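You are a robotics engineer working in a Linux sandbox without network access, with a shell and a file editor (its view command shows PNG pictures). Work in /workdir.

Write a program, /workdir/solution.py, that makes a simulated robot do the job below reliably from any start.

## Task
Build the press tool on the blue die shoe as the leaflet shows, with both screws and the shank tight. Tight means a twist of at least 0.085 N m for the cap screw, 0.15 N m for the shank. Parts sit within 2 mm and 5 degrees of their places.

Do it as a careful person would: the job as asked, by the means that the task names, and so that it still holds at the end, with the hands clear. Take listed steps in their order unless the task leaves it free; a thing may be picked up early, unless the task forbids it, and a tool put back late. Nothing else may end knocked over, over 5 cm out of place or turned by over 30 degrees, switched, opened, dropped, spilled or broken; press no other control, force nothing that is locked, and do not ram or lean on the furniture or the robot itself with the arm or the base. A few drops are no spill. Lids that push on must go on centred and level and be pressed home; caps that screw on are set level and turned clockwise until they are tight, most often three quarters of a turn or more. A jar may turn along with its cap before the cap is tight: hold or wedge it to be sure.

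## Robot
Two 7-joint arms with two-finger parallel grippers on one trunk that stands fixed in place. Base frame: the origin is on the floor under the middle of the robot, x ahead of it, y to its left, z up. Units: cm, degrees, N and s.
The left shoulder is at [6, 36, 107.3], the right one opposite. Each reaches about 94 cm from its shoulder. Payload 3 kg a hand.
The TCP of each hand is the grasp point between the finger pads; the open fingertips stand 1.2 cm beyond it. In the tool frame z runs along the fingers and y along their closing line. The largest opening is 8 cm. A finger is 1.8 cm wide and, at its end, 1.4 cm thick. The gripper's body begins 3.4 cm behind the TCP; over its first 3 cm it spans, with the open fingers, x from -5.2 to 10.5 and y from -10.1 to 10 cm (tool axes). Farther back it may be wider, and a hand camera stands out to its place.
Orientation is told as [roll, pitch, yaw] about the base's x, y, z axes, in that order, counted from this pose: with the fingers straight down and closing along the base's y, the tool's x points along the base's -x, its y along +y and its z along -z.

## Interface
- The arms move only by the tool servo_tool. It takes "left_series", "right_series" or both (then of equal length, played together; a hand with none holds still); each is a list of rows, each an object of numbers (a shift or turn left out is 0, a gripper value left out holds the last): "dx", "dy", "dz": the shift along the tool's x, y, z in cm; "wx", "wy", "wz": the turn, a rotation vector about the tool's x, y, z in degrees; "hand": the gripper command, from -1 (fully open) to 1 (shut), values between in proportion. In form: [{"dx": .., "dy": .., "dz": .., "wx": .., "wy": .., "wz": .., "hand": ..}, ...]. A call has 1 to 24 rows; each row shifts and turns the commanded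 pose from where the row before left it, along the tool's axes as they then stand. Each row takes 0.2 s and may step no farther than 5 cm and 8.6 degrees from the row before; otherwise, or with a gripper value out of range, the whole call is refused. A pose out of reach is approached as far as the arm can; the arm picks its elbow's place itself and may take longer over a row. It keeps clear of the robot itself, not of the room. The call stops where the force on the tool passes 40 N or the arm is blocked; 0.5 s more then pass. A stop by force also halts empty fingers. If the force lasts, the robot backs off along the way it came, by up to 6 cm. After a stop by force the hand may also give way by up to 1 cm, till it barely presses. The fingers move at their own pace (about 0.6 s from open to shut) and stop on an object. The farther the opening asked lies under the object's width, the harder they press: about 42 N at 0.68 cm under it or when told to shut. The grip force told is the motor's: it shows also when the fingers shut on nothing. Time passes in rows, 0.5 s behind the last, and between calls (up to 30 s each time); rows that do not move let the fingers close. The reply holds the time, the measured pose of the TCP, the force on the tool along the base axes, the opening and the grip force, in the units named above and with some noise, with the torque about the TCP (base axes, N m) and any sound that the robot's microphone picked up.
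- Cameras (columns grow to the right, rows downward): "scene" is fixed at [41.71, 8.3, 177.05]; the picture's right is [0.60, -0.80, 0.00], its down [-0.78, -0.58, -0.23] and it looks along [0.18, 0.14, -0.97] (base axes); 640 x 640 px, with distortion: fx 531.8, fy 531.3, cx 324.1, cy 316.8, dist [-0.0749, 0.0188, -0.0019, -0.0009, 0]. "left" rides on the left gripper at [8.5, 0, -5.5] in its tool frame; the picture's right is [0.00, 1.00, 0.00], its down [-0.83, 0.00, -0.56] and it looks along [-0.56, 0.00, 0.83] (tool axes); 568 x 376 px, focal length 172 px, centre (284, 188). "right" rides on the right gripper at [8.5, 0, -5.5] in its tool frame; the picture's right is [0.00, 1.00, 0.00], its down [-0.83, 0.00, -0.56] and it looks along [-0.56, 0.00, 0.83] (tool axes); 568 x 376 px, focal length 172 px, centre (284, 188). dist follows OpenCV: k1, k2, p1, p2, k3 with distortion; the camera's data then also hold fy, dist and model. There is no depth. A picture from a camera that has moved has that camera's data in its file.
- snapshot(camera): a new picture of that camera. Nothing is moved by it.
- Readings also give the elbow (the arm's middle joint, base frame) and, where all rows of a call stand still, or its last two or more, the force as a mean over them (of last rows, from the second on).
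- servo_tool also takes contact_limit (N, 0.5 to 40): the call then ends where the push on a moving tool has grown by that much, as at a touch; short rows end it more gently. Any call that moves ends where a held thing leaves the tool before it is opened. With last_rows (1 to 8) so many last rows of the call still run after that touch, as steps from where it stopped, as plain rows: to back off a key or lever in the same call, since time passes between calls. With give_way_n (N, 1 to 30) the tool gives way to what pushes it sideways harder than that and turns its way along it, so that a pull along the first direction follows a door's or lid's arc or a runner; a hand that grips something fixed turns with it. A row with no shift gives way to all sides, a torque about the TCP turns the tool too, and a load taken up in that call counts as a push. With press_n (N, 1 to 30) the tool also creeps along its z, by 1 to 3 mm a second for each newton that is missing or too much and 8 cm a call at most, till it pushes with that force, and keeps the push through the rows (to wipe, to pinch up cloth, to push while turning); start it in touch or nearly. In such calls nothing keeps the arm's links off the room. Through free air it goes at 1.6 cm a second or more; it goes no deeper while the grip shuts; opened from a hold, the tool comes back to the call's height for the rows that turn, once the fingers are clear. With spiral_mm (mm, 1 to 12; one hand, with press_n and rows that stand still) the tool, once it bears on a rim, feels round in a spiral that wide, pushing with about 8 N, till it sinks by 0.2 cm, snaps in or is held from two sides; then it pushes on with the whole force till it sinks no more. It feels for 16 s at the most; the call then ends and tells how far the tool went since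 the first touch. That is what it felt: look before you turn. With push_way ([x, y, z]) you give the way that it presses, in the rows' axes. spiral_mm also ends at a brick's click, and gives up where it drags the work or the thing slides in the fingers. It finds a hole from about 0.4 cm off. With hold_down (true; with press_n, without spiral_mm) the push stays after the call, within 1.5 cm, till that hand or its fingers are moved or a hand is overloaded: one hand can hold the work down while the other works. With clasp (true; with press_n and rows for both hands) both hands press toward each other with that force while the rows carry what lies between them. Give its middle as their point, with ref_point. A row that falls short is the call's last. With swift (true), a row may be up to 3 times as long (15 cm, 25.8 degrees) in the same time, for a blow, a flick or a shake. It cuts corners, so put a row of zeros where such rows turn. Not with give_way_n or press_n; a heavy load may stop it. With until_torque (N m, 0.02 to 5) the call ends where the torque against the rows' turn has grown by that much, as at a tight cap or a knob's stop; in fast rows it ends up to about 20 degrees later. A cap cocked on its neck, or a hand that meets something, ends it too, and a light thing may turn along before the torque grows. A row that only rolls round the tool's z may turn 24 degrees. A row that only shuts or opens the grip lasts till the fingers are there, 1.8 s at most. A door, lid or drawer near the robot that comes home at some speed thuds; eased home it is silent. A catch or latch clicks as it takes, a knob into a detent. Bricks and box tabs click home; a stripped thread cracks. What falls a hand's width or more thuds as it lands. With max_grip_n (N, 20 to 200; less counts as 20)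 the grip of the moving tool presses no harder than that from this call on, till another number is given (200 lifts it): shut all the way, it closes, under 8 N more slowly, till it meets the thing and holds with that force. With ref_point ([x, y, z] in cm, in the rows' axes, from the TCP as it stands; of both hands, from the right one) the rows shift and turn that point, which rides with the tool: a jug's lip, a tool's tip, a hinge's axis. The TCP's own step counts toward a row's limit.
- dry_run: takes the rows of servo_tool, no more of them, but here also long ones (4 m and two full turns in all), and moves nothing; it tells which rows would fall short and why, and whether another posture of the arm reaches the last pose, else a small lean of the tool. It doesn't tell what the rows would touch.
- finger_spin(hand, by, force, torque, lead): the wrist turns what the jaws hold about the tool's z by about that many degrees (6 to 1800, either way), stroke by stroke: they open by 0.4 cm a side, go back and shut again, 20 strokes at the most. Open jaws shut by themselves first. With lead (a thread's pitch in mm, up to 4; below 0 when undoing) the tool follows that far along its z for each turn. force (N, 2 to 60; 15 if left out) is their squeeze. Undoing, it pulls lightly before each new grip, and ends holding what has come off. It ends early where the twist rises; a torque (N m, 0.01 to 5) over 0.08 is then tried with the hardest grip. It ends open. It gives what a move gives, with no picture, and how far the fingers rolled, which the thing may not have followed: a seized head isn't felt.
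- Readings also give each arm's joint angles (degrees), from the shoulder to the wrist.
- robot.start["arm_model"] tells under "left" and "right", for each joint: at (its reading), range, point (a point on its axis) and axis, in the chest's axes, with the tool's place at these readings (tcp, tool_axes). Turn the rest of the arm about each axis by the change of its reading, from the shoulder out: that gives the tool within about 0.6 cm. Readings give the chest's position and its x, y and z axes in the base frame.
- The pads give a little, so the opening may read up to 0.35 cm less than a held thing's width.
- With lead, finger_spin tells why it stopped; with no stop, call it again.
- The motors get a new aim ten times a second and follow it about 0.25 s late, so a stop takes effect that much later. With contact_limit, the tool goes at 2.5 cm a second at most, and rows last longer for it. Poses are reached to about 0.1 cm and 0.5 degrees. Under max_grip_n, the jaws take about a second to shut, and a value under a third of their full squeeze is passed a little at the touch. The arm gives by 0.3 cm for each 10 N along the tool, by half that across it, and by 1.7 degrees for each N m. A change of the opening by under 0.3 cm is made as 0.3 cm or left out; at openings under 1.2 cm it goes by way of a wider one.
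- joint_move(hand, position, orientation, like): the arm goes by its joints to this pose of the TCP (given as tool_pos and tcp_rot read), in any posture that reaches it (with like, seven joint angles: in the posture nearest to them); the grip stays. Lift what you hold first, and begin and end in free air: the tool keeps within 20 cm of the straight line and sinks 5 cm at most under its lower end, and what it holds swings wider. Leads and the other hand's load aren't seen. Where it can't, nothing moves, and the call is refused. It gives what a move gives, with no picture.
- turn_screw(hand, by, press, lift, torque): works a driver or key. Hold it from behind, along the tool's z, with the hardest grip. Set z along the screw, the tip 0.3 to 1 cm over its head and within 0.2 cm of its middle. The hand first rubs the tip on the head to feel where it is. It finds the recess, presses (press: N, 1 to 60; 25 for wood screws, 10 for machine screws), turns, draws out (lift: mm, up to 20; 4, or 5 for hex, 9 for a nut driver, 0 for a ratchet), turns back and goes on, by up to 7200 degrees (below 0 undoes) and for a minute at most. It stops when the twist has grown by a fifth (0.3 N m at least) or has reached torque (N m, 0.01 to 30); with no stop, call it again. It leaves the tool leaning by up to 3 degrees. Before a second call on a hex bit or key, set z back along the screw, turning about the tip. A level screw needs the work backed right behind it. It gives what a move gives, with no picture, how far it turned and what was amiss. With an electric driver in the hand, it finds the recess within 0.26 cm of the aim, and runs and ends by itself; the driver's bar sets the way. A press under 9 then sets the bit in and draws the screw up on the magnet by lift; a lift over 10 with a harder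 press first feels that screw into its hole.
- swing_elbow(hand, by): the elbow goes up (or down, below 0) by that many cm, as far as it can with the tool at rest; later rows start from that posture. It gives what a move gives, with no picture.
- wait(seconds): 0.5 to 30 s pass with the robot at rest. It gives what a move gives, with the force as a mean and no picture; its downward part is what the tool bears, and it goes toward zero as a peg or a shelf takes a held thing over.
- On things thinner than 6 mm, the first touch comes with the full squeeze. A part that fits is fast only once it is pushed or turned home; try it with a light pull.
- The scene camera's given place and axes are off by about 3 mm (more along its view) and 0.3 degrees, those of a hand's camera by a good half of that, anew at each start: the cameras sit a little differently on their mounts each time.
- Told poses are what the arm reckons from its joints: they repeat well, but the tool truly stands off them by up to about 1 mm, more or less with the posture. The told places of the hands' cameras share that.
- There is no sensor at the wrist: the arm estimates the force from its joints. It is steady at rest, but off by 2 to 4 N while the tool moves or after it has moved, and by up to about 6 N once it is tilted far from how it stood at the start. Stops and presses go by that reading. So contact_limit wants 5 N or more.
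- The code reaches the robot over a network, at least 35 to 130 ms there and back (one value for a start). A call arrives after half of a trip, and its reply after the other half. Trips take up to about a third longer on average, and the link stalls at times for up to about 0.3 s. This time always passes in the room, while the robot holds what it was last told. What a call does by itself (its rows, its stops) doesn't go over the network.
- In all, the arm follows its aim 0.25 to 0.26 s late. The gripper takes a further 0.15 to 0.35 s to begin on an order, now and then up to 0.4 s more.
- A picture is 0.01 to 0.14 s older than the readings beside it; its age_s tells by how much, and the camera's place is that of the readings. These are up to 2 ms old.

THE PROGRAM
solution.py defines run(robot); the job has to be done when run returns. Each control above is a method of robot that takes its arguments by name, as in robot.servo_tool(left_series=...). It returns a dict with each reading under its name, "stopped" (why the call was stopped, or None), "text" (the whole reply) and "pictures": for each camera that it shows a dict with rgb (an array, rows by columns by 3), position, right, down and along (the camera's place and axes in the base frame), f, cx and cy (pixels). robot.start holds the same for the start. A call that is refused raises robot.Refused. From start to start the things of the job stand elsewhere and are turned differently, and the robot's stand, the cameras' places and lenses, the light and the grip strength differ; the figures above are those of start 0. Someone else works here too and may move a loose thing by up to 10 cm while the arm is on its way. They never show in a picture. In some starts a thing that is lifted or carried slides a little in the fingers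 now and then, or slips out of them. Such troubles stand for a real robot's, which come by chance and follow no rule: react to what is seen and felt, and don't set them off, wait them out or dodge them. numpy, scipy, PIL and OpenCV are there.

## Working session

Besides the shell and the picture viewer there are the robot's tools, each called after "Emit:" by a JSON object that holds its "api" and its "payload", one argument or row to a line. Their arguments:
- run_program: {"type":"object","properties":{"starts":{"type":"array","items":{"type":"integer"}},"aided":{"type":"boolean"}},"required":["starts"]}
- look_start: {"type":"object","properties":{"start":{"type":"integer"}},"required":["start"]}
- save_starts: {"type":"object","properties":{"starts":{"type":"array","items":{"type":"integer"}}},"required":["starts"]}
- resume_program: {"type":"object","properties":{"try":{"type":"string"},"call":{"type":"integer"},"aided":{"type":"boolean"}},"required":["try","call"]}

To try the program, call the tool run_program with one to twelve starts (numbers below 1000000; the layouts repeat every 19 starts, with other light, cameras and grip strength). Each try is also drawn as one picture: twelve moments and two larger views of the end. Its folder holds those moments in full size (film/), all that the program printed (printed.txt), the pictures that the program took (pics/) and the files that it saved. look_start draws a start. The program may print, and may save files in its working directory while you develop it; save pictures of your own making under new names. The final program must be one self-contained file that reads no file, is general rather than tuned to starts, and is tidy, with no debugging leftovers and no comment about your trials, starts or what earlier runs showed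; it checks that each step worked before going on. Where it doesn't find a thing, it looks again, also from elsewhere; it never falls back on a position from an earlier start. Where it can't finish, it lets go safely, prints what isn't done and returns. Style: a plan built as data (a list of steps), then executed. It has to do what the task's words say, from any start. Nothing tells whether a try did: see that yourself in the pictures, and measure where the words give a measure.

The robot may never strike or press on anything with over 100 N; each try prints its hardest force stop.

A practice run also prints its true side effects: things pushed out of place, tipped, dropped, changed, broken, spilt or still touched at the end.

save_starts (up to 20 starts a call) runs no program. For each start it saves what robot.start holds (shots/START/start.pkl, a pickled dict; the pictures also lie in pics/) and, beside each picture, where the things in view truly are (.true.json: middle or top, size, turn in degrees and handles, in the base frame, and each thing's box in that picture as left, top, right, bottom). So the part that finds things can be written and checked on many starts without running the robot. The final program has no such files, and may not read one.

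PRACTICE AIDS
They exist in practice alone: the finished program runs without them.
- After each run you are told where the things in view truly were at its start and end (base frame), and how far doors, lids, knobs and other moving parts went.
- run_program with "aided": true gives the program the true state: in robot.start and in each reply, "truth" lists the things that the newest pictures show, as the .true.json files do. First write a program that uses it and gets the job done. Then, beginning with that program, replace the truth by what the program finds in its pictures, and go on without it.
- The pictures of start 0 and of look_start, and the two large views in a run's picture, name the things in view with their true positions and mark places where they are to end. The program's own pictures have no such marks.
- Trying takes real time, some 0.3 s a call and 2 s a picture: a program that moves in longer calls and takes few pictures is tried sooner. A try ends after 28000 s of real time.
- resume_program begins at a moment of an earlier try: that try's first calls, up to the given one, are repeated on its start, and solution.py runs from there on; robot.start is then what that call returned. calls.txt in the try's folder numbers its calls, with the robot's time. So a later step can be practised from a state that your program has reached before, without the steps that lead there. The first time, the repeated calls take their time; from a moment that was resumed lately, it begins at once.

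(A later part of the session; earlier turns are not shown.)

```bash
cd /workdir && cat src/g_handling.py
```

```text
# ---------------------------------------------------------------------- keeping track of the parts

# Height of each part's foot over the shoe's foot, once it is put in.
LEVEL = {SHOE: 0.0, PILLAR: 0.5, BUSH: 1.5, STRIPPER: 3.7, SPRING: 4.5, PUNCH_PLATE: 7.5, PUNCH: 4.0,
         BRIDGE: 8.7, SCREW: 8.65, SHANK: 10.05}
NEARBY, ASTRAY = 3.0, 16.0    # how far a part may have gone that has tipped over, or fallen


@dataclass(frozen=True)
class Seat:
    """A part's place in the press tool."""
    kind: Kind
    x: float               # along the shoe
    guide: Kind            # the part that shows where it goes in
    entry: float           # how far over its place it begins to go in
    lifts: tuple = (0,)    # how far over its place it may be let go, to slide home by itself; best first

    def on(self, kind):
        """Its pose in the frame of the shoe, or of a plate under it."""
        return upright(self.x, 0, LEVEL[self.kind] - LEVEL[kind])

    def __str__(self):
        return f"the {'' if not self.x else 'left ' if self.x < 0 else 'right '}{self.kind.name}"


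class Finder(Planner):
    """Tells exactly where parts are, and looks for those that have gone."""

    def __init__(self, robot):
        super().__init__(robot)
        self.surveyed = False

    def find_all(self):
        wanted = {PILLAR: 2, BUSH: 2, SPRING: 2, STRIPPER: 1, PUNCH_PLATE: 1, BRIDGE: 1, DRIVER: 1}
        self.surveyed = True
        for aside in (0, 6, -6):
            self.survey(aside)
            if self.shoe and all(len(self.loose(kind) + self.built(kind)) == n for kind, n in wanted.items()):
                return
        if not self.shoe:
            raise Trouble("the die shoe is not to be seen")

    def calibrate(self):
        for hand in self.hands[::-1]:
            self.make_room(hand)
            views = []
            for yaw, height, opening in ((0, 14.5, WIDEST), (-100 * hand.sign, 12, 4.5), (0, 10, 1.5)):
                self.travel(hand, hand.within_reach(Pose(self.shoe.pose.out(height * UP), tool_axes(yaw)), 2), opening)
                views.append(hand.look())
            self.shift(self.shoe, hand.calibrate(views, self.shoe.pose))

    def sight(self, views, thing, spread):
        """A thing's pose as the views show it, or None if it is not there."""
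        kind, others = thing.kind, self.others(thing)
        swing = int(2 + 3 * spread) if kind.box or thing.pose.tilt > 15 else 0
        start = search(views, kind, thing.pose, spread, range(-swing, swing + 1), others)
        pose, support = refine(views, kind, thing.pose, (spread, spread, 0, 0, 0, swing), start, others)
        return pose if support > 0.4 else None

    def sight_leaning(self, views, thing, socket, depth, spread):
        """The pose of a rod that may lean in its hole, or None; socket is its pose when upright."""
        others, pivot = self.others(thing), Pose(socket.out(depth / 2 * UP))
        shift = search(views, thing.kind, socket, spread, others=others).pos - socket.pos
        lean = turn(np.degrees(np.cross(UP, shift)) / (0.75 * thing.kind.height - depth / 2))
        start = Pose(pivot.pos, lean) @ pivot.inverse() @ socket
        pose, support = refine(views, thing.kind, socket, (0.02, 0.02, 0.03, 2, 2, 0), start, others, pivot)
        return pose if support > 0.4 else None

    def sight_loose(self, views, thing, spread):
        """Brings a loose thing's pose up to date, with that of what it stands in."""
        if thing.holder:
            self.sight_loose(views, thing.holder, spread)
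        if thing.holder and thing.kind is DRIVER:
            pose = self.sight_leaning(views, thing, thing.holder.pose @ DRIVER_IN_STAND, 3.5, 0.6)
        else:
            pose = self.sight(views, thing, 0.12 if thing.holder else spread)
        if not pose:
            thing.doubt = NEARBY
            raise Trouble(f"the {thing.kind.name} is no longer where it was")
        self.shift(thing, pose)

    def sight_built(self, views, kind):
        """The pose of the shoe, or of a plate on it, as this hand sees it from here."""
        pose = self.sight(views, self.built(kind)[0], 0.45)
        if not pose:
            raise Trouble(f"the {kind.name} is not to be made out")
        if kind is not SHOE:
            self.shift(self.built(kind)[0], pose)
        return pose

    def sight_seat(self, views, seat):
        """The poses at which a part goes into its seat and comes to rest there."""
        if seat.guide is not PILLAR:
            return [self.sight_built(views, seat.guide) @ seat.on(seat.guide)] * 2
        shoe = self.sight_built(views, SHOE)
        tops = []
        for pillar in self.built(PILLAR):
            x = PILLAR_X * np.sign(shoe.into(pillar.pose.pos)[0])
            if seat.x in (0, x):
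                socket = shoe @ upright(x, 0, LEVEL[PILLAR])
                pose = self.sight_leaning(views, pillar, socket, 1.9, 0.15) or socket
                tops.append((x, 0.7 * socket.into(pose.out(PILLAR.height * UP))[:2]))
        swing = sum(np.degrees(shift[1] / (2 * x)) for x, shift in tops)
        place = shoe @ seat.on(SHOE)
        return place @ upright(*np.mean([shift for _, shift in tops], 0), 0, swing), place

    def sight_seated(self, hand, thing, seat, sunk=0.0):
        """Looks whether a part is down in its seat, or that far lower, and notes its pose if it is."""
        kind, others, guide = thing.kind, self.others(thing), SHOE if seat.guide is PILLAR else seat.guide
        views = self.look_around(hand, Pose(thing.pose.out((kind.height + 3) * UP), FINGERS_DOWN))
        place = (self.sight_built(views, guide) @ seat.on(guide)).shifted(-sunk * UP)
        if kind is PILLAR:
            return bool(self.sight_leaning(views, thing, place, 1.9, 0.15))
        shifts = np.array(list(product((-0.08, 0, 0.08), (-0.08, 0, 0.08), np.arange(0, 1.0, 0.1))))
        scores = edge_score(views, kind, place, shifts, others) - 0.05 * shifts[:, 2]
        slack = (0.1, 0.1, 0.3, 0, 0, 2) if kind.box else (0.03, 0.03, 0.3, 0, 0, 0)
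        pose, support = refine(views, kind, place, slack, place.shifted(shifts[scores.argmax()]), others, place)
        if support < 0.4 or pose.pos[2] > place.pos[2] + 0.3:
            return False
        thing.pose = Pose(np.r_[pose.pos[:2], place.pos[2]], pose.axes)
        return True

    def places_to_look(self, thing, others, guesses):
        """Where a part that has gone may be, from ever wider looks around where it was last."""
        near = np.r_[thing.middle[:2], TABLE + 1]
        if thing.doubt <= NEARBY:
            yield thing.middle
        for spread, height in ((ASTRAY, 14), (34, 26)):
            views, spots = self.look_down(near + height * UP), []
            for _, pose in locate(views, thing.kind, near, spread, others, guesses):
                spot = Thing(thing.kind, pose).middle
                if len(spots) < 3 and all(np.linalg.norm(spot - other) > NEARBY for other in spots):
                    spots.append(spot)
                    yield spot

    def relocate(self, thing):
        """Finds a part however it stands or lies."""
        kind, sockets, score, pose = thing.kind, self.sockets(thing), 0, None
        others, guesses = [other for other in self.things if other is not thing], [thing.pose, *sockets]
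        for spot in self.places_to_look(thing, others, guesses):
            best = locate(self.look_down(spot + 6 * UP), kind, spot, NEARBY, others, guesses)[0]
            score, pose = best if best[0] > score else (score, pose)
            if score > 0.72:
                break
        if score < 0.58:
            thing.handled = self.surveyed = False
            raise Trouble(f"the {kind.name} is nowhere to be seen")
        if kind.box:
            turned = thing.pose.yaw - pose.yaw
            pose = pose @ upright(0, 0, 0, turned - wrap(turned, 90 if kind is STAND else 180))
        self.shift(thing, pose)
        thing.holder, thing.doubt, thing.handled = None, 0, True
        for socket in sockets:
            if any(np.linalg.norm(way_up.pos - socket.pos) < 0.6 for way_up in thing.ways_up):
                thing.pose, thing.holder = socket, self.holder_for(kind)


# ---------------------------------------------------------------------------------- handling parts

# Where to aim after each miss, along the tool's x and y.
HOPS = 0.14 * np.array([(0, 0, 0), (0, 0, 0), (1, 0, 0), (-1, 0, 0), (0, 1, 0), (0, -1, 0)])


def between_pads(kind, held):
    """A part's pose in the tool frame once the pads have centred it."""
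    if kind.box:
        righting = np.cross(held.axes[:, 1] * np.sign(held.axes[1, 1]), [0, 1, 0])
    else:
        righting = np.cross(held.axes[:, 2], unit(held.axes[:, 2] * [1, 0, 1]))
    return Pose(held.pos * [1, 0, 1], turn(np.degrees(righting)) @ held.axes)


class Fitter(Finder):
    """Takes parts and puts them into their places."""

    def __init__(self, robot):
        super().__init__(robot)
        self.stance = None    # the hand and the tool pose that it is making for

    def take(self, grasp):
        """Looks at a thing twice on the way down, grips it and lifts it."""
        hand, thing, kind, tool = grasp.hand, grasp.thing, grasp.thing.kind, grasp.tools[0]
        thing.pose = min(thing.ways_up, key=lambda pose: (pose.inverse() @ tool @ grasp.hold.inverse()).tilt)
        hold, clear = thing.pose.inverse() @ tool, thing.top - tool.pos[2] + 2.2
        self.make_room(hand)
        self.stance = hand, tool
        self.travel(hand, tool.shifted((clear + 5.5) * UP), kind.width + TAKING_GAP)
        self.sight_loose([hand.look()], thing, 0.5 if thing.handled else 1.0)
        hand.move((thing.pose @ hold).shifted(clear * UP))
        self.sight_loose([hand.look()], thing, 0.25)
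        tool, axis = thing.pose @ hold, thing.pose.axes[:, 2] if thing.holder else UP
        thing.handled, thing.doubt = True, NEARBY
        touched = hand.feel(tool.shifted((clear - 0.3) * axis), tool, limit=8, step=0.5)
        if touched and hand.pose.pos[2] > tool.pos[2] + 0.3:
            hand.back_off(clear * UP)
            raise Trouble(f"the fingers met something over the {kind.name}")
        hand.fingers(0)
        grasp.hold = between_pads(kind, hand.pose.inverse() @ thing.pose).inverse()
        self.load, thing.holder = grasp, None
        self.check_grip()
        self.stance = None
        if hand.feel(hand.aim.shifted((4.0 if kind is DRIVER else 2.5) * axis), limit=18, step=0.5):
            self.check_grip()
            self.let_go()
            raise Trouble(f"the {kind.name} does not come free")

    def check_grip(self):
        """Makes sure that the load is still in the fingers."""
        hand, thing = self.load.hand, self.load.thing
        thing.pose = hand.pose @ self.load.hold.inverse()
        if abs(hand.opening + 0.1 - thing.kind.width) > 0.3:
            self.let_go()
            thing.doubt = NEARBY if thing.pose.pos[2] < TABLE + 4 else ASTRAY
            raise Trouble(f"the {thing.kind.name} is not in the fingers")

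    def check_load(self, views):
        """Sees how the load sits in the fingers, and leaves it out of the views."""
        self.check_grip()
        load, kind = self.load, self.load.thing.kind
        close, level = [view.from_tool() for view in views], Pose(np.zeros(3), self.stance[1].axes.T)
        level = level @ upright(0, 0, 0, load.hand.yaw_of(self.stance[1]))
        held = find_slide(close, kind, load.hold.inverse(), -level.axes[:, 2])
        drop, swing = (0.02, 3) if load.misses else (0.1, 1 if kind.box else 0.2)
        slack = (0.1, 0.04, drop, 0.5, swing, 0.5) if kind.box else (0.02, 0.03, drop, 0.2, swing, 0)
        exact, support = refine(close, kind, held, slack, frame=level)
        load.hold = (exact if support > 0.5 and kind is not DRIVER else held).inverse()
        for view in views:
            view.cover(view.tool.out(load.hold.into(skin(kind))))

    def tool_for(self, goal, stance):
        """The tool pose nearest to stance that holds the load at goal."""
        now = stance @ self.load.hold.inverse()
        change = turn(np.degrees(np.cross(now.axes[:, 2], goal.axes[:, 2])))
        if self.load.thing.kind.box:
            change = turn([0, 0, wrap(goal.yaw - now.yaw, 180)]) @ change
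        return Pose(goal.pos, change @ now.axes) @ self.load.hold

    def bring(self, stance, entry, aim):
        """Carries the load to just over where it goes in; gives the tool's poses for those that aim(views) tells."""
        hand, hop = self.load.hand, stance.axes @ HOPS[self.load.misses % len(HOPS)] * [1, 1, 0]
        self.stance = hand, stance
        views = self.look_around(hand, stance.shifted((entry + 2.3) * UP))
        self.check_load(views)
        tools = [self.tool_for(goal, stance).shifted(hop) for goal in aim(views)]
        self.travel(hand, tools[0].shifted((entry + 1.6) * UP))
        for height in (1.2, 0.9, 0.65, 0.4):
            hand.move(tools[0].shifted((entry + height) * UP), point=self.load.hold.inverse().pos)
        return tools

    def lower(self, first, last, entry, end=-0.45):
        """Lowers the load by feel: softly into its hole at the tool pose first, and on to end over last."""
        def short():
            self.check_grip()
            return hand.pose.pos[2] - last.pos[2]

        hand = self.load.hand
        touched = entry and hand.feel(first.shifted((entry - 0.65) * UP), limit=6, step=0.12)
        if touched and short() > max(entry - 0.4, 0.28):
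            self.load.misses += 1
            hand.back_off(2 * UP)
            raise Trouble(f"the {self.load.thing.kind.name} does not go in")
        for hop in HOPS if entry else HOPS[:1]:
            hand.feel(last.shifted(hop + end * UP))
            if short() < max(end, 0) + 0.3:
                return
            hand.follow([hand.aim.shifted(0.4 * UP)] * 2 + [last.shifted(hop + (short() + 0.3) * UP)])

    def let_go(self):
        hand = self.load.hand
        self.load = None
        hand.fingers(hand.opening + 0.1 + LEAVING_GAP)
        hand.back_off(3.5 * UP)

    def fetch(self, things, places):
        """Has one of the things in the hand, ready for the first of the places that allows it.

        Gives that place and the tool's pose there, or None.
        """
        for place in places:
            if self.load:
                cost, stance = self.best_stance(self.load.hand, self.load.thing, place, self.load.hold, LEAVING_GAP)
                if np.isfinite(cost):
                    return place, stance
            elif grasp := self.plan_grasp(things, [place]):
                self.take(grasp)
                return place, grasp.tools[-1]
        return None

    def to_hand(self, kind):
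        """The parts of a kind from which the next is to be chosen."""
        if not self.loose(kind):
            self.things.append(Thing(kind, self.shoe.pose, doubt=ASTRAY))
            raise Trouble(f"no {kind.name} has been found")
        return [thing for thing in self.loose(kind) if thing.handled] or self.loose(kind)

    def put_down(self, place, stance):
        """Sets the load into its hole in the block or the stand, or on the bench."""
        def aim(views):
            if holder:
                self.sight_loose(views, holder, 0.6)
            return [holder.pose @ inside if holder else place] * 2

        hand, thing = self.load.hand, self.load.thing
        holder = self.holder_for(thing.kind) if place.pos[2] > TABLE + 0.1 and place.tilt < 5 else None
        inside, depth = (holder.pose.inverse() @ place, holder.top - place.pos[2]) if holder else (None, 0)
        self.lower(*self.bring(stance, depth, aim), depth)
        self.let_go()
        self.stance = None
        thing.pose, thing.holder = holder.pose @ inside if holder else place, holder
        thing.doubt = 0 if place.tilt < 5 else NEARBY
        if holder:
            self.sight_loose([hand.look()], thing, 0.3)

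    def set_aside(self, thing):
        """Moves a thing to where it can be taken with a new grip."""
        found = self.fetch([thing], chain([] if thing.holder else self.sockets(thing), self.resting_places(thing)))
        if not found:
            raise Trouble(f"the {thing.kind.name} cannot be brought from where it is")
        self.put_down(*found)

    def gather(self, kind):
        """Brings the parts that stand far out to where a hand takes them with ease."""
        if self.load:
            self.set_aside(self.load.thing)
        for thing in self.loose(kind):
            grasp = self.cheapest_grasp([thing], [])
            if grasp and grasp.tools[0].tilt < 170:
                self.set_aside(thing)

    def insert(self, seat):
        """Takes a part and lowers it into its seat; gives the hand and the part."""
        place = self.shoe.pose @ seat.on(SHOE)
        for _ in range(4):
            things = self.to_hand(seat.kind)
            if found := self.fetch(things, [place.shifted(lift * UP) for lift in seat.lifts]):
                break
            self.set_aside(self.load.thing if self.load else things[0])
            self.recover()
        else:
            raise Trouble(f"no grip is found for the {seat.kind.name}")
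        hand, thing, lift = self.load.hand, self.load.thing, found[0].pos - place.pos
        first, last = self.bring(found[1].shifted(-lift), seat.entry, lambda views: self.sight_seat(views, seat))
        self.lower(first, last, seat.entry, lift[2] if lift[2] > 0.5 else -0.45)
        if seat.kind.box:
            hand.settle(last)
        self.let_go()
        thing.pose, self.stance = place, None
        return hand, thing

    def fit(self, seat):
        """Has a part put into its seat, unless a search has found one there, and sees that it sits."""
        home = Thing(seat.kind, self.shoe.pose @ seat.on(SHOE))
        thing = min(self.to_hand(seat.kind), key=lambda part: np.linalg.norm(part.middle - home.middle))
        if self.load or (np.abs(thing.middle - home.middle) > (0.5, 0.5, 0.3)).any():
            hand, thing = self.insert(seat)
            if not self.sight_seated(hand, thing, seat):
                raise Trouble(f"the {seat.kind.name} is not seen in its place")
        else:
            thing.pose = home.pose
        thing.built, thing.doubt = True, 0
        thing.holder = self.built(seat.guide)[0] if seat.guide in (PUNCH_PLATE, BRIDGE) and not seat.kind.box else None

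    def recover(self):
        """After a trouble, makes sure what the hand holds and where each thing is."""
        stance, self.stance = self.stance, None
        if self.load:
            self.load.hand.fingers(0)
            try:
                self.check_grip()
            except Trouble:
                stance = None
        if stance:
            self.failed.append(stance)
        while gone := [thing for thing in self.things if thing.doubt and thing is not (self.load and self.load.thing)]:
            if gone[0].handled or self.surveyed or self.load:
                self.relocate(gone[0])
            else:
                self.find_all()
```

```bash
cd /workdir && cat src/h_screws.py src/i_plan.py; cat dev/wrap.py; cat dev/lg.sh dev/build.sh
```

```text
# -------------------------------------------------------------------------------------- screwing

STROKE = 280.0
PITCH = {SCREW: 0.1, SHANK: 0.15}
TIGHT = {SCREW: 0.22, SHANK: 0.18}    # N m, with room for the noise of the readings
SOCKET_DEPTH = 0.4


class Builder(Fitter):
    """Adds what turns: the screws, the shank and the hex driver."""

    def at_seat(self, seat):
        place = self.shoe.pose @ seat.on(SHOE)
        return min(self.built(seat.kind), key=lambda thing: np.linalg.norm(thing.pose.pos - place.pos))

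    def square(self, guide):
        """Nudges the bridge, with all that is screwed to it, till it sits truly over the guide."""
        seat, ends = Seat(BRIDGE, 0, guide, 0), [(-PILLAR_X, 0, 0), (PILLAR_X, 0, 0)]
        top = self.built(BRIDGE)[0].pose.out(BRIDGE.height * UP)
        hand, tool = self.hand_for(top), None
        for tolerance in (0.08, 0.08, 0.11, 0.15):
            views = self.look_around(hand, Pose(top + 5 * UP, FINGERS_DOWN))
            bridge, goal = self.sight_built(views, BRIDGE), self.sight_seat(views, seat)[0]
            if np.linalg.norm(bridge.out(ends) - goal.out(ends), axis=1).max() < tolerance:
                return
            tool = tool or min((bridge @ Pose((BRIDGE.height + 0.4) * UP, tool_axes(yaw)) for yaw in (0, 180)),
                               key=lambda grip: abs(hand.yaw_of(grip) - hand.easy_yaw(top)))
            self.travel(hand, tool.shifted(3 * UP), BRIDGE.width + TAKING_GAP)
            hand.feel(tool, limit=8, step=0.5)
            hand.fingers(0)
            tool = goal @ bridge.inverse() @ Pose(np.r_[hand.pose.pos[:2], tool.pos[2]], hand.pose.axes)
            hand.settle(tool)
            hand.fingers(BRIDGE.width + TAKING_GAP)
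            hand.back_off(3 * UP)
        raise Trouble(f"the bridge does not sit truly over the {guide.name}")

    def straddle(self, seat):
        """Sets open fingers round the head of a screw or the shank, ready for a stroke; gives the hand."""
        kind, bridge = seat.kind, self.built(BRIDGE)[0]
        grip = [seat.x, 0, BRIDGE.height + (1.5 if kind is SCREW else 2.2)]
        hand = self.hand_for(bridge.pose.out(grip))
        axes = tool_axes(hand.easy_yaw(bridge.pose.out(grip)) + STROKE / 2)
        self.travel(hand, Pose(bridge.pose.out(grip) + 4 * UP, axes), kind.width + 1.0)
        start = Pose(self.sight_built([hand.look()], BRIDGE).out(grip), axes)
        touched = hand.feel(start.shifted(3.5 * UP), start, limit=8, step=0.5)
        if touched and hand.pose.pos[2] > start.pos[2] + 0.3:
            hand.back_off(2 * UP)
            raise Trouble(f"the fingers met something over {seat}")
        return hand

    def run_down(self, seat):
        """Turns a screw or the shank down onto the bridge with the fingers."""
        kind, thing, hand = seat.kind, self.at_seat(seat), self.straddle(seat)
        way = LEVEL[kind] + kind.drums[-1][0] - LEVEL[BRIDGE] - BRIDGE.height
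        for _ in range(int(way / PITCH[kind] * 360 / STROKE) + 1):
            hand.follow([hand.aim] + hand.roll(hand.aim.shifted(-0.15 * UP), STROKE), 0)
            hand.follow([hand.aim] + hand.roll(hand.aim.shifted(0.15 * UP), -STROKE), kind.width + 1.0)
        hand.back_off(4 * UP)
        if not self.sight_seated(hand, thing, seat, way):
            if kind is SCREW:
                self.square(PUNCH_PLATE)
            raise Trouble(f"{seat} has not gone down")

    def tighten_by_hand(self, seat):
        hand = self.straddle(seat)
        idle = hand.idle_torque(hand.aim.pos)
        hand.fingers(0)
        hand.follow(hand.roll(hand.aim, STROKE - 20 * NOTCH, 12))
        tight = hand.wind(hand.aim.pos, 20, idle + TIGHT[seat.kind], 8)
        hand.fingers(seat.kind.width + 1.0)
        hand.back_off(4 * UP)
        if not tight:
            raise Trouble(f"{seat} is not tight yet")

    def swing_range(self, pose):
        """The tool poses, clockwise, through which the load can be turned at that pose without a break."""
        hand, thing = self.load.hand, self.load.thing
        points, runs = self.obstacles([thing]), [[]]
        tools = [pose @ upright(0, 0, 0, yaw) @ self.load.hold for yaw in range(0, 360, NOTCH)]
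        for tool in sorted(tools, key=hand.yaw_of, reverse=True):
            if np.isfinite(self.stance_cost(hand, tool, thing.kind.width, points)):
                runs[-1].append(tool)
            else:
                runs.append([])
        longest = max(runs, key=len)
        return longest[max(len(longest) - 30, 0) // 2:][:30]

    def tighten(self, seat):
        """Sets the hex driver into a screw's head and turns it till the screw is tight."""
        def socket(screw):
            return screw.pose.shifted((SCREW.height - SOCKET_DEPTH) * UP)

        def aim(views):
            thing.pose = self.sight_built(views, BRIDGE) @ upright(seat.x, 0, BRIDGE.height - SCREW.drums[-1][0])
            thing.pose = self.sight(views, thing, 0.06) or thing.pose
            return [socket(thing)]

        thing = self.at_seat(seat)
        if not self.load or len(self.swing_range(socket(thing))) < 16:
            self.return_driver()
            grasp = self.plan_grasp(self.to_hand(DRIVER), [socket(screw) for screw in self.built(SCREW)])
            if not grasp:
                raise Trouble("no grip is found for the hex driver")
            self.take(grasp)
        hand = self.load.hand
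        for _ in HOPS:
            tools = self.swing_range(socket(thing)) or self.load.tools[-1:]
            tool = self.bring(tools[0], SOCKET_DEPTH, aim)[0]
            self.stance, pivot = None, tool.out(self.load.hold.inverse().pos)
            idle = hand.idle_torque(pivot)
            hand.feel(tool.shifted(0.6 * UP), tool.shifted(-0.3 * UP), limit=15, step=0.2)
            tight = hand.wind(pivot, len(tools) - 1, idle + TIGHT[SCREW], 4)
            for _ in range(3 * tight):
                hand.twist(pivot, -NOTCH)
            hand.back_off(2 * UP)
            self.check_grip()
            self.load.misses = 0 if tight else self.load.misses + 1
            if tight:
                return
        self.return_driver()
        raise Trouble(f"the hex driver has not tightened {seat}")

    def return_driver(self):
        """Gets the hex driver into its stand, turned as it was if it can be."""
        for _ in range(4):
            driver = self.to_hand(DRIVER)[0]
            if driver.holder:
                return
            stances = [(socket, socket @ self.load.hold) for socket in self.sockets(driver) if self.load]
            if stances and self.stance_cost(self.load.hand, stances[0][1], DRIVER.width, self.obstacles([driver])) < 20:
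                self.put_down(*stances[0])
            else:
                self.set_aside(driver)
            self.recover()
        raise Trouble("the hex driver is not in its stand")

    def clear_hands(self):
        if self.load:
            self.set_aside(self.load.thing)
        for hand in self.hands:
            self.make_room(hand)


# -------------------------------------------------------------------------------------- the plan

def both(kind, x, *details):
    return [Seat(kind, side * x, *details) for side in (-1, 1)]


STACK = [*both(PILLAR, PILLAR_X, SHOE, 1.9), *both(BUSH, PUNCH_X, SHOE, 0.9), Seat(STRIPPER, 0, PILLAR, 5.8),
         *both(SPRING, PILLAR_X, PILLAR, 5.0, (0, 1.0)), Seat(PUNCH_PLATE, 0, PILLAR, 2.0),
         *both(PUNCH, PUNCH_X, PUNCH_PLATE, 4.7, (0.3, 1.3)), Seat(BRIDGE, 0, PUNCH_PLATE, 0.9)]
SCREWS = both(SCREW, SCREW_X, BRIDGE, 1.85, (0, 0.7))
TOP = Seat(SHANK, 0, BRIDGE, 0.45)

PLAN = [
    ("find the parts", Builder.find_all),
    ("measure the cameras", Builder.calibrate),
    *[(f"fetch each far {kind.name}", Builder.gather, kind) for kind in (BUSH, SPRING)],
    *[(f"put in {seat}", Builder.fit, seat) for seat in STACK + SCREWS],
    ("line up the bridge", Builder.square, PUNCH_PLATE),
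    *[(f"run down {seat}", Builder.run_down, seat) for seat in SCREWS],
    *[(f"tighten {seat}", Builder.tighten, seat) for seat in SCREWS],
    ("put the hex driver back", Builder.return_driver),
    (f"put in {TOP}", Builder.fit, TOP),
    (f"run down {TOP}", Builder.run_down, TOP),
    (f"tighten {TOP}", Builder.tighten_by_hand, TOP),
    ("square up the tool", Builder.square, SHOE),
    ("take the hands away", Builder.clear_hands),
]
ATTEMPTS = 7


def attempt(builder, name, action, *details):
    """Carries out a step, again after each trouble; tells whether it is done."""
    builder.surveyed = False
    for _ in range(ATTEMPTS):
        try:
            builder.recover()
            action(builder, *details)
            return True
        except (Trouble, builder.robot.Refused) as trouble:
            print(f"{name}: {trouble}")
    return False


def run(robot):
    builder = Builder(robot)
    for number, step in enumerate(PLAN):
        if not attempt(builder, *step):
            with suppress(Trouble, robot.Refused):
                builder.clear_hands()
            print("Not done:", "; ".join(name for name, *_ in PLAN[number:-1] or PLAN[-1:]))
            return
    print("The press tool is built.")

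# ===== development wrapper =====
import pickle as _pk, traceback as _tb, sys as _sys, builtins as _bi
np.set_printoptions(precision=2, suppress=True, linewidth=200)
_LOG = []; _FITS = []; _STEPS = []; _STATE = {'n': 0, 't': 0, 'truth': [], 'views': {}, 'b': None}
def log(*a): _LOG.append('%d t%.0f ' % (_STATE['n'], _STATE['t']) + ' '.join(str(x) for x in a))
def print(*a): log('PRINT', *a); _bi.print(_STATE['n'], *a)
def ps(p): return '%s yaw %.1f tilt %s' % (p.pos, p.yaw, np.round(np.degrees(p.axes[:2, 2]), 1))
def step(b, name):
    _STATE['b'] = b; log('STEP', name)
    _STEPS.append(dict(name=name, n=_STATE['n'], things=[(t.kind.name, t.pose.pos, t.pose.axes, t.built) for t in b.things], leaflets=[(p.pos, p.axes) for p in b.leaflets], mounts=[h.mount for h in b.hands]))
_attempt = attempt
def attempt(b, name, *a):
    step(b, name); return _attempt(b, name, *a)
def _truth(kind, near, truth=None):
    t = [t for t in (truth or _STATE['truth']) if t['name'].endswith(kind.name)]
    return min(t, key=lambda t: np.linalg.norm(near - t['centre'])) if t else None
def _err(kind, p, truth=None):
    mid = p.out([0, 0, kind.height / 2]); t = _truth(kind, mid, truth)
    return 'TRUE err %s y%s t%s' % (mid - t['centre'], t['yaw'], t['tilt']) if t else ''
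class _Spy:
    def __init__(s, r): s._r = r; s.start = r.start; s.Refused = r.Refused
    def __getattr__(s, name):
        def f(**k):
            _STATE['n'] += 1
            o = getattr(s._r, name)(**k)
            _STATE['t'] = o.get('time_s', _STATE['t'])
            if name == 'snapshot':
                _STATE['truth'] = o.get('truth', [])
                for p in o['pictures'].values(): p['n'] = _STATE['n']
            elif name == 'wait': pass
            elif name == 'dry_run': log('dry', o['text'][:150].replace('\n', ' '))
            elif 'time_s' in o:
                h = k.get('hand') or ('left' if 'left_series' in k else 'right')
                extra = [l.split(';')[0].replace('the force on the tool changed by as much as was asked', 'touch') for l in o['text'].split('\n') if l.split(':')[0] not in s.start and 'joints allow' not in l and 'stops so far' not in l and 'mean force' not in l]
                who = '<'.join([fr.name for fr in _tb.extract_stack()[-8:-1][::-1] if fr.name not in ('glide', '_move2', '_feel2', 'follow', 'f', 'run', '<module>')][:2])
                log('   ', who, h[0], *['%s=%s' % (a[:7], b) for a, b in k.items() if 'series' not in a and a not in ('hand', 'push_way')], o[h + '_tool_pos'], o[h + '_tcp_rot'], 'F', o[h + '_contact_force'], 'Tz', o[h + '_ft_torque'][2], 'w', o[h + '_grip_width'], o[h + '_finger_force'], 'ey %.0f' % o[h + '_elbow'][1], '!!' if extra else '', *extra)
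            return o
        return f
_vi = View.__init__
def _vinit(s, picture, *a, **k):
    _vi(s, picture, *a, **k); s.n = picture.get('n', 0); s.truth = _STATE['truth']; _keep(s)
View.__init__ = _vinit
def _keep(v):
    _STATE['views'][v.n] = dict(png=cv2.imencode('.png', v.rgb.astype(np.uint8))[1], free=cv2.imencode('.png', v.free)[1], cam=(v.camera.pos, v.camera.axes), told=(v.told.pos, v.told.axes),
        tool=getattr(v, 'tool', None) and (v.tool.pos, v.tool.axes), focal=v.focal, centre=v.centre, dist=v.dist, opening=getattr(v, 'opening', None), truth=v.truth)
_refine = refine
def refine(views, kind, pose, slack, *a, **k):
    p, s = _refine(views, kind, pose, slack, *a, **k)
    who = _sys._getframe(1).f_code.co_name; k = {**dict(zip(('start', 'others', 'frame'), a)), **k}
    r = p
    if who == 'check_load': p, pose = views[-1].tool @ p, views[-1].tool @ pose
    if who not in ('find_boxes', 'locate', '<listcomp>', 'support'):
        who = who + '<' + _sys._getframe(2).f_code.co_name
        _FITS.append(dict(n=[v.n for v in views], kind=kind.name, who=who, prior=(pose.pos, pose.axes), pose=(p.pos, p.axes), s=s, slack=slack, others=[(t.kind.name, t.pose.pos, t.pose.axes) for t in k.get('others', ())]))
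        log('fit', who, kind.name, [v.n for v in views], ps(p), 'moved', p.pos - pose.pos, 'sup %.2f' % s, _err(kind, p, views[-1].truth))
    return r, s
_locate = locate
def locate(views, kind, near, spread, others, guesses=()):
    F = _locate(views, kind, near, spread, others, guesses); T = [t for v in views for t in v.truth]
    _LOCS.append(dict(n=[v.n for v in views], kind=kind.name, near=near, spread=spread, others=[(t.kind.name, t.pose.pos, t.pose.axes, t.built) for t in others], guesses=[(g.pos, g.axes) for g in guesses]))
    for v in views: _keep(v); _FITS.append(dict(n=[v.n], kind=kind.name, who='locate', pose=(F[0][1].pos, F[0][1].axes), s=F[0][0]))
    log('LOCATE', kind.name, [v.n for v in views], 'spread', spread, 'score %.2f' % F[0][0], F[0][1].out([0, 0, kind.height / 2]), 'tilt %.0f' % F[0][1].tilt, _err(kind, F[0][1], T))
    return F
_slide = find_slide
def find_slide(views, kind, held, down):
    p = _slide(views, kind, held, down); _SLIDES.append(dict(n=[v.n for v in views], kind=kind.name, held=(held.pos, held.axes), down=down))
    log('SLID' if p is not held else 'held', kind.name, p.pos - held.pos, turn_of(p.axes @ held.axes.T), _err(kind, views[-1].tool @ p, views[-1].truth))
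    return p
_LOCS = []; _SLIDES = []
_move = Hand.move
def _move2(s, *goals, **k):
    _move(s, *goals, **k)
    if 'point' in k: _STATE['goal'] = goals[-1], k['point']; _LOG[-1] += ' MISS %s' % (s.pose.out(k['point']) - goals[-1].out(k['point']))[:2]
Hand.move = _move2
_feel = Hand.feel
def _feel2(s, *goals, **k):
    r = _feel(s, *goals, **k)
    if k.get('limit') == 6: g, pt = _STATE['goal']; _LOG[-1] += ' INMISS %s' % (s.pose.out(pt) - g.out(pt))[:2]
    return r
Hand.feel = _feel2
_take = Fitter.take
def _take2(s, g):
    log('PLAN', g.thing.kind.name, g.hand.side, 'cost %.1f' % g.cost, *['%s yaw %.0f lean %.0f' % (t.pos, g.hand.yaw_of(t), np.degrees(np.arcsin(-t.axes[2, 0]))) for t in g.tools]); return _take(s, g)
Fitter.take = _take2
def _verdict(robot):
    b = _STATE['b']; T = [t for c in ('scene', 'left', 'right') for t in robot.snapshot(camera=c).get('truth', [])]
    if not T or not b.shoe: return
    shoe = upright(*np.round(b.shoe.pose.pos), -90); out = []
    for seat in STACK + SCREWS + [TOP]:
        mid = Thing(seat.kind, shoe @ seat.on(SHOE)).middle - {SCREW: 0.65, SHANK: 0.45}.get(seat.kind, 0) * UP; t = _truth(seat.kind, mid, T)
        out.append('%s%s' % (seat.kind.name.split()[-1][:2], '?' if not t else '%.1f' % np.linalg.norm(mid - t['centre']) + ('/%d' % t['tilt'] if t['tilt'] > 1 else '') + ('y%d' % wrap(t['yaw'] + 90, 180) if seat.kind.box else '')))
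    print('END', *out)
def _wrapped(body):
    def run(robot):
        spy = _Spy(robot)
        try: body(spy); _verdict(spy)
        except Exception: log(_tb.format_exc()); print(_tb.format_exc()[-400:])
        open('log.txt', 'w').write('\n'.join(_LOG) + '\n')
        _pk.dump(dict(fits=_FITS, views=_STATE['views'], steps=_STEPS, locs=_LOCS, slides=_SLIDES), open('log.pkl', 'wb'))
    return run
_run = run
run = _wrapped(_run)
#!/bin/bash
# lg.sh run from to [grep pattern] : log lines by my call number
awk -v a=$2 -v b=$3 '$1>=a&&$1<=b' /workdir/runs/$1/log.txt | grep -E "${4:-.}" | sed -E 's/ tilt \[-?0\. +-?0\.\]//; s/, /,/g; s/ +/ /g; s/ ey -?[0-9]+//; s/ t[0-9]+ / /; s/stopped in row ([0-9]+) \([a-z ]+\)/r\1/' | cut -c1-${W:-230}
#!/bin/bash
# build.sh [extra dev files...]
cd /workdir; cat src/[a-z]_*.py > dev/sol.py; cat dev/sol.py "$@" > solution.py; python3 -m py_compile solution.py
```

```bash
cd /workdir && ls runs | tail -12; W=260 dev/lg.sh 023_start19 60 100; echo ------; W=260 dev/lg.sh 023_start32 118 152
```

```text
022_start32
022_start33
023_start19
023_start20
023_start21
023_start22
023_start24
023_start25
023_start27
023_start31
023_start32
023_start33
60 fingers<let_go l [65.94,13.32,81.94] [0.0,0.1,-80.2] F [0.1,0.5,-0.9] Tz 0.24 w 2.17 0.1 
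61 back_off<let_go l [65.96,13.25,85.44] [0.0,0.1,-80.2] F [0.8,-0.3,-3.3] Tz -0.15 w 2.17 0.0 
62 move<travel l [65.93,13.25,86.4] [0.0,0.1,-80.2] F [-0.1,0.0,-1.6] Tz -0.09 w 2.17 0.1 
63 move<travel l [66.03,13.33,86.58] [0.1,0.1,-165.6] F [0.4,-0.1,-2.0] Tz 0.04 w 8.0 0.1 
66 look_around<sight_seated l [66.03,13.29,86.57] [-0.1,-0.1,14.6] F [-0.1,1.3,-2.7] Tz 0.17 w 8.0 0.1 
68 fit sight<sight_built die shoe [65,68] [66.01 7.11 74. ] yaw -89.9 moved [-0. 0.06 0. ] sup 0.91 
68 fit sight_leaning<sight_seated guide pillar [65,68] [66. 13.31 74.5 ] yaw -89.9 tilt [-0.2 -0. ] moved [ 0. -0. 0.] sup 0.76 TRUE err [-0.01 0.11 0. ] y-119.0 t0
68 STEP put in the right guide pillar
68 PLAN guide pillar left cost 0.0 [57.44 43.94 82.2 ] yaw -45 lean -0 [66.03 0.85 81.9 ] yaw -90 lean -0
69 move<travel l [65.98,13.24,91.48] [-0.1,-0.1,14.4] F [-0.1,1.1,-4.4] Tz -0.1 w 8.0 0.0 
70 move<travel l [57.38,43.9,91.53] [0.1,0.0,-45.4] F [-0.4,-1.2,-1.3] Tz 0.18 w 2.72 0.0 
72 fit sight<sight_loose tool block [72] [55.6 36.28 74. ] yaw -85.3 moved [-0.05 0.01 0. ] sup 0.93 TRUE err [-0.1 0.08 0. ] y-85.0 t0
72 fit sight<sight_loose guide pillar [72] [57.41 43.96 74.8 ] yaw -85.3 moved [0.03 0.01 0. ] sup 0.74 TRUE err [-0.09 0.06 0. ] y-85.0 t0
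73 move<take l [57.37,44.0,86.01] [0.1,0.1,-45.3] F [0.1,0.1,0.1] Tz 0.19 w 2.72 0.0 
75 fit sight<sight_loose tool block [75] [55.58 36.28 74. ] yaw -85.4 moved [-0.03 -0.01 0. ] sup 0.92 TRUE err [-0.12 0.08 0. ] y-85.0 t0
75 fit sight<sight_loose guide pillar [75] [57.43 43.92 74.8 ] yaw -85.4 moved [ 0.04 -0.04 0. ] sup 0.74 TRUE err [-0.07 0.02 0. ] y-85.0 t0
76 feel<take l contact=8 [57.44,43.92,82.23] [0.1,0.1,-45.3] F [-2.0,0.9,-0.4] Tz 0.21 w 2.72 0.0 
77 fingers<take l [57.44,43.92,82.23] [0.1,0.1,-45.3] F [-2.0,0.8,-0.5] Tz 0.21 w 1.38 23.1 
78 feel<take l contact=18 [57.4,43.97,84.7] [0.1,0.1,-45.3] F [0.7,0.7,-3.5] Tz -0.03 w 1.38 22.8 
79 move<travel l [57.39,43.87,97.17] [0.1,0.1,-45.3] F [0.2,1.8,-4.5] Tz 0.12 w 1.38 22.8 
80 move<travel l [66.17,0.9,86.33] [0.0,0.0,4.5] F [0.1,0.8,-1.6] Tz 0.21 w 1.38 23.6 
83 look_around<bring l [66.19,0.92,86.32] [-0.1,0.1,-174.7] F [-0.3,0.8,-2.7] Tz 0.19 w 1.38 23.0 
85 SLID guide pillar [-0.65 -0. 0.77] [-0. -5. -0.] TRUE err [-0.17 0.09 -0.8 ] y145.0 t0
85 fit check_load<bring guide pillar [82,85] [65.54 0.86 78.13] yaw 144.6 tilt [5. 0.3] moved [-0. -0. 0.01] sup 0.88 TRUE err [-0.17 0.09 -0.79] y145.0 t0
85 fit sight<sight_built die shoe [82,85] [66.04 7.08 74. ] yaw -89.9 moved [0.02 0.03 0. ] sup 0.96 
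86 move<travel l [66.17,0.9,87.15] [-0.1,0.1,-175.2] F [0.6,0.0,-4.0] Tz 0.14 w 1.38 22.9 
87 move<travel l [65.98,0.82,86.2] [0.0,5.2,-89.6] F [0.0,-0.1,-0.7] Tz 0.2 w 1.38 23.0 
88 move<bring l [66.06,0.8,85.83] [-0.1,5.2,-89.6] F [-0.9,0.6,-1.2] Tz 0.15 w 1.38 23.5 MISS [-0. 0.]
89 move<bring l [66.07,0.82,85.5] [-0.1,5.2,-89.6] F [-0.5,0.5,-1.1] Tz 0.16 w 1.38 23.0 MISS [0.01 0.02]
90 move<bring l [66.07,0.8,85.26] [-0.1,5.2,-90.1] F [-0.5,0.6,-0.8] Tz 0.15 w 1.38 22.9 MISS [0.01 0. ]
91 move<bring l [66.06,0.81,85.04] [-0.1,5.2,-90.1] F [-0.4,0.8,-0.4] Tz 0.04 w 1.38 23.1 MISS [0. 0.01]
92 feel<lower l contact=6 [66.06,0.79,83.93] [-0.1,5.2,-90.1] F [-0.6,0.8,-0.8] Tz 0.01 w 1.38 23.1 INMISS [ 0. -0.01]
93 feel<lower l contact=7.0 [66.06,0.73,83.76] [0.0,5.4,-90.2] F [-1.1,0.1,0.3] Tz 0.0 w 1.38 23.2 !! r4: touch
94 lower<insert l [66.03,0.87,84.05] [0.2,5.2,-89.8] F [-0.5,-0.2,-2.1] Tz 0.1 w 1.38 23.0 
95 feel<lower l contact=7.0 [66.03,0.84,83.77] [0.2,5.1,-89.8] F [-0.4,-0.2,-1.9] Tz 0.09 w 1.38 23.5 !! r3: touch
96 lower<insert l [66.06,0.86,84.11] [-0.2,4.8,-89.8] F [-0.2,0.0,-4.0] Tz 0.01 w 1.38 22.8 
97 feel<lower l contact=7.0 [66.1,0.75,83.75] [-0.2,4.8,-89.8] F [-1.1,0.8,-1.4] Tz 0.14 w 1.38 22.9 !! r4: touch
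98 lower<insert l [66.13,0.88,84.03] [0.2,5.1,-89.8] F [0.6,0.6,-2.6] Tz 0.08 w 1.38 23.0 
99 feel<lower l contact=7.0 [66.11,0.88,83.78] [0.2,5.1,-89.8] F [0.3,1.0,-1.2] Tz 0.13 w 1.38 22.5 !! r4: touch
100 lower<insert l [65.97,0.87,84.09] [0.2,5.1,-89.8] F [-0.4,0.3,-2.3] Tz 0.06 w 1.38 23.1 
------
118 move<travel l [75.97,3.29,86.44] [0.0,0.1,-79.6] F [0.5,-0.1,-1.8] Tz -0.14 w 2.15 0.0 
119 move<travel l [76.03,3.31,86.53] [-0.3,-0.1,9.7] F [0.3,1.2,-0.3] Tz -0.08 w 8.0 0.1 
122 look_around<sight_seated l [76.03,3.3,86.53] [0.2,0.1,-170.4] F [-0.7,0.3,-0.1] Tz -0.17 w 8.0 0.0 
124 fit sight<sight_built die shoe [121,124] [75.99 -2.88 74. ] yaw -89.9 moved [-0. 0.03 0. ] sup 0.94 
124 fit sight_leaning<sight_seated guide pillar [121,124] [75.99 3.32 74.5 ] yaw -89.9 tilt [ 0.2 -0.3] moved [-0. 0. -0.] sup 0.83 TRUE err [-0. 0.1 -0. ] y-110.0 t0
124 STEP put in the right guide pillar
124 PLAN guide pillar left cost 4.9 [82.16 31.58 82.38] yaw -59 lean 14 [76. -9.11 82.08] yaw -50 lean 14
125 move<travel l [76.0,3.29,91.52] [0.2,0.0,-170.2] F [0.0,-0.1,-0.3] Tz -0.05 w 8.0 0.0 
126 move<travel l [82.2,31.6,91.43] [0.0,-14.2,-59.0] F [-0.2,-0.8,-1.8] Tz 0.08 w 2.7 0.0 
128 fit sight<sight_loose tool block [128] [79.9 24.06 74. ] yaw -89.0 moved [0.01 0.02 0. ] sup 1.00 TRUE err [-0. 0.06 0. ] y-89.0 t0
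128 fit sight<sight_loose guide pillar [128] [82.16 31.6 74.8 ] yaw -89.0 moved [-0.01 0. 0. ] sup 0.84 TRUE err [-0.04 0.1 0. ] y-89.0 t0
129 move<take l [82.22,31.63,85.96] [0.0,-14.1,-59.1] F [-0.8,-0.4,-0.4] Tz -0.03 w 2.7 0.0 
131 fit sight<sight_loose tool block [131] [79.9 24.07 74. ] yaw -89.0 moved [-0. 0.02 0. ] sup 1.00 TRUE err [-0. 0.07 0. ] y-89.0 t0
131 fit sight<sight_loose guide pillar [131] [82.15 31.61 74.8 ] yaw -89.0 moved [-0.01 0. 0. ] sup 0.88 TRUE err [-0.05 0.11 0. ] y-89.0 t0
132 feel<take l contact=8 [82.12,31.56,82.36] [0.0,-14.1,-59.1] F [-1.2,-1.4,-1.0] Tz 0.13 w 2.7 0.0 
133 fingers<take l [82.12,31.56,82.37] [0.0,-14.1,-59.1] F [-1.1,-1.3,-0.7] Tz 0.15 w 1.35 24.7 
134 feel<take l contact=18 [82.18,31.56,84.88] [0.0,-14.1,-59.1] F [0.0,-1.4,-2.9] Tz -0.06 w 1.35 24.7 
135 move<travel l [82.14,31.64,97.3] [0.0,-14.1,-59.1] F [0.1,-0.8,-1.9] Tz -0.12 w 1.35 25.0 
136 move<travel l [76.0,-9.13,87.78] [11.2,8.5,-176.8] F [0.0,-0.3,-2.1] Tz 0.0 w 1.35 25.3 
137 move<travel l [75.99,-9.11,86.55] [11.2,8.4,-176.8] F [0.7,-0.6,-2.6] Tz 0.1 w 1.35 25.1 
140 look_around<bring l [76.01,-9.16,86.54] [-11.0,-8.5,2.5] F [1.2,-0.8,-2.4] Tz -0.03 w 1.35 24.8 
142 SLID guide pillar [-0.5 -0. 0.72] [-0. -5. 0.] TRUE err [ 0.18 -0.02 -0.53] y-29.0 t12
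142 fit check_load<bring guide pillar [139,142] [ 75.85 -10.66 78.51] yaw -28.2 tilt [ 0.2 10.7] moved [-0.02 0.02 -0.04] sup 0.89 TRUE err [ 0.17 -0.01 -0.57] y-29.0 t12
142 fit sight<sight_built die shoe [139,142] [75.96 -2.94 74. ] yaw -90.0 moved [-0.03 -0.02 0. ] sup 0.97 
143 move<travel l [75.99,-9.14,87.14] [-11.0,-8.5,3.0] F [0.8,-0.7,-2.4] Tz -0.01 w 1.35 24.7 
144 move<travel l [76.04,-9.21,86.27] [-0.2,-9.2,-49.7] F [0.1,-1.3,-2.1] Tz 0.02 w 1.35 24.9 
145 move<bring l [75.94,-9.24,85.81] [-0.2,-9.2,-50.2] F [0.4,-1.0,-2.7] Tz 0.05 w 1.35 25.0 MISS [-0.08 -0.04]
146 move<bring l [76.04,-9.2,85.49] [-0.2,-9.2,-50.2] F [0.3,-0.2,-2.2] Tz -0.09 w 1.35 25.1 MISS [0.02 0. ]
147 move<bring l [76.03,-9.2,85.24] [-0.2,-9.2,-50.2] F [0.3,-0.4,-2.4] Tz -0.03 w 1.35 25.3 MISS [0.01 0. ]
148 move<bring l [76.03,-9.22,85.01] [-0.2,-9.2,-50.2] F [0.4,-0.5,-2.3] Tz -0.02 w 1.35 25.6 MISS [ 0.01 -0.02]
149 feel<lower l contact=6 [76.03,-9.23,83.96] [-0.2,-9.3,-49.7] F [-1.4,-0.4,-1.7] Tz 0.06 w 1.35 25.2 INMISS [ 0.02 -0.04]
150 feel<lower l contact=7.0 [76.04,-9.24,83.96] [-0.3,-9.3,-49.7] F [-1.3,-0.6,-1.0] Tz 0.09 w 1.35 25.0 !! r4: touch
151 lower<insert l [76.03,-9.17,84.24] [0.3,-9.0,-50.1] F [0.7,0.2,-1.5] Tz -0.09 w 1.35 24.8 
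152 feel<lower l contact=7.0 [76.01,-9.2,83.96] [0.2,-9.0,-50.1] F [0.3,-1.2,-0.4] Tz 0.0 w 1.35 25.1 !! r4: touch
```

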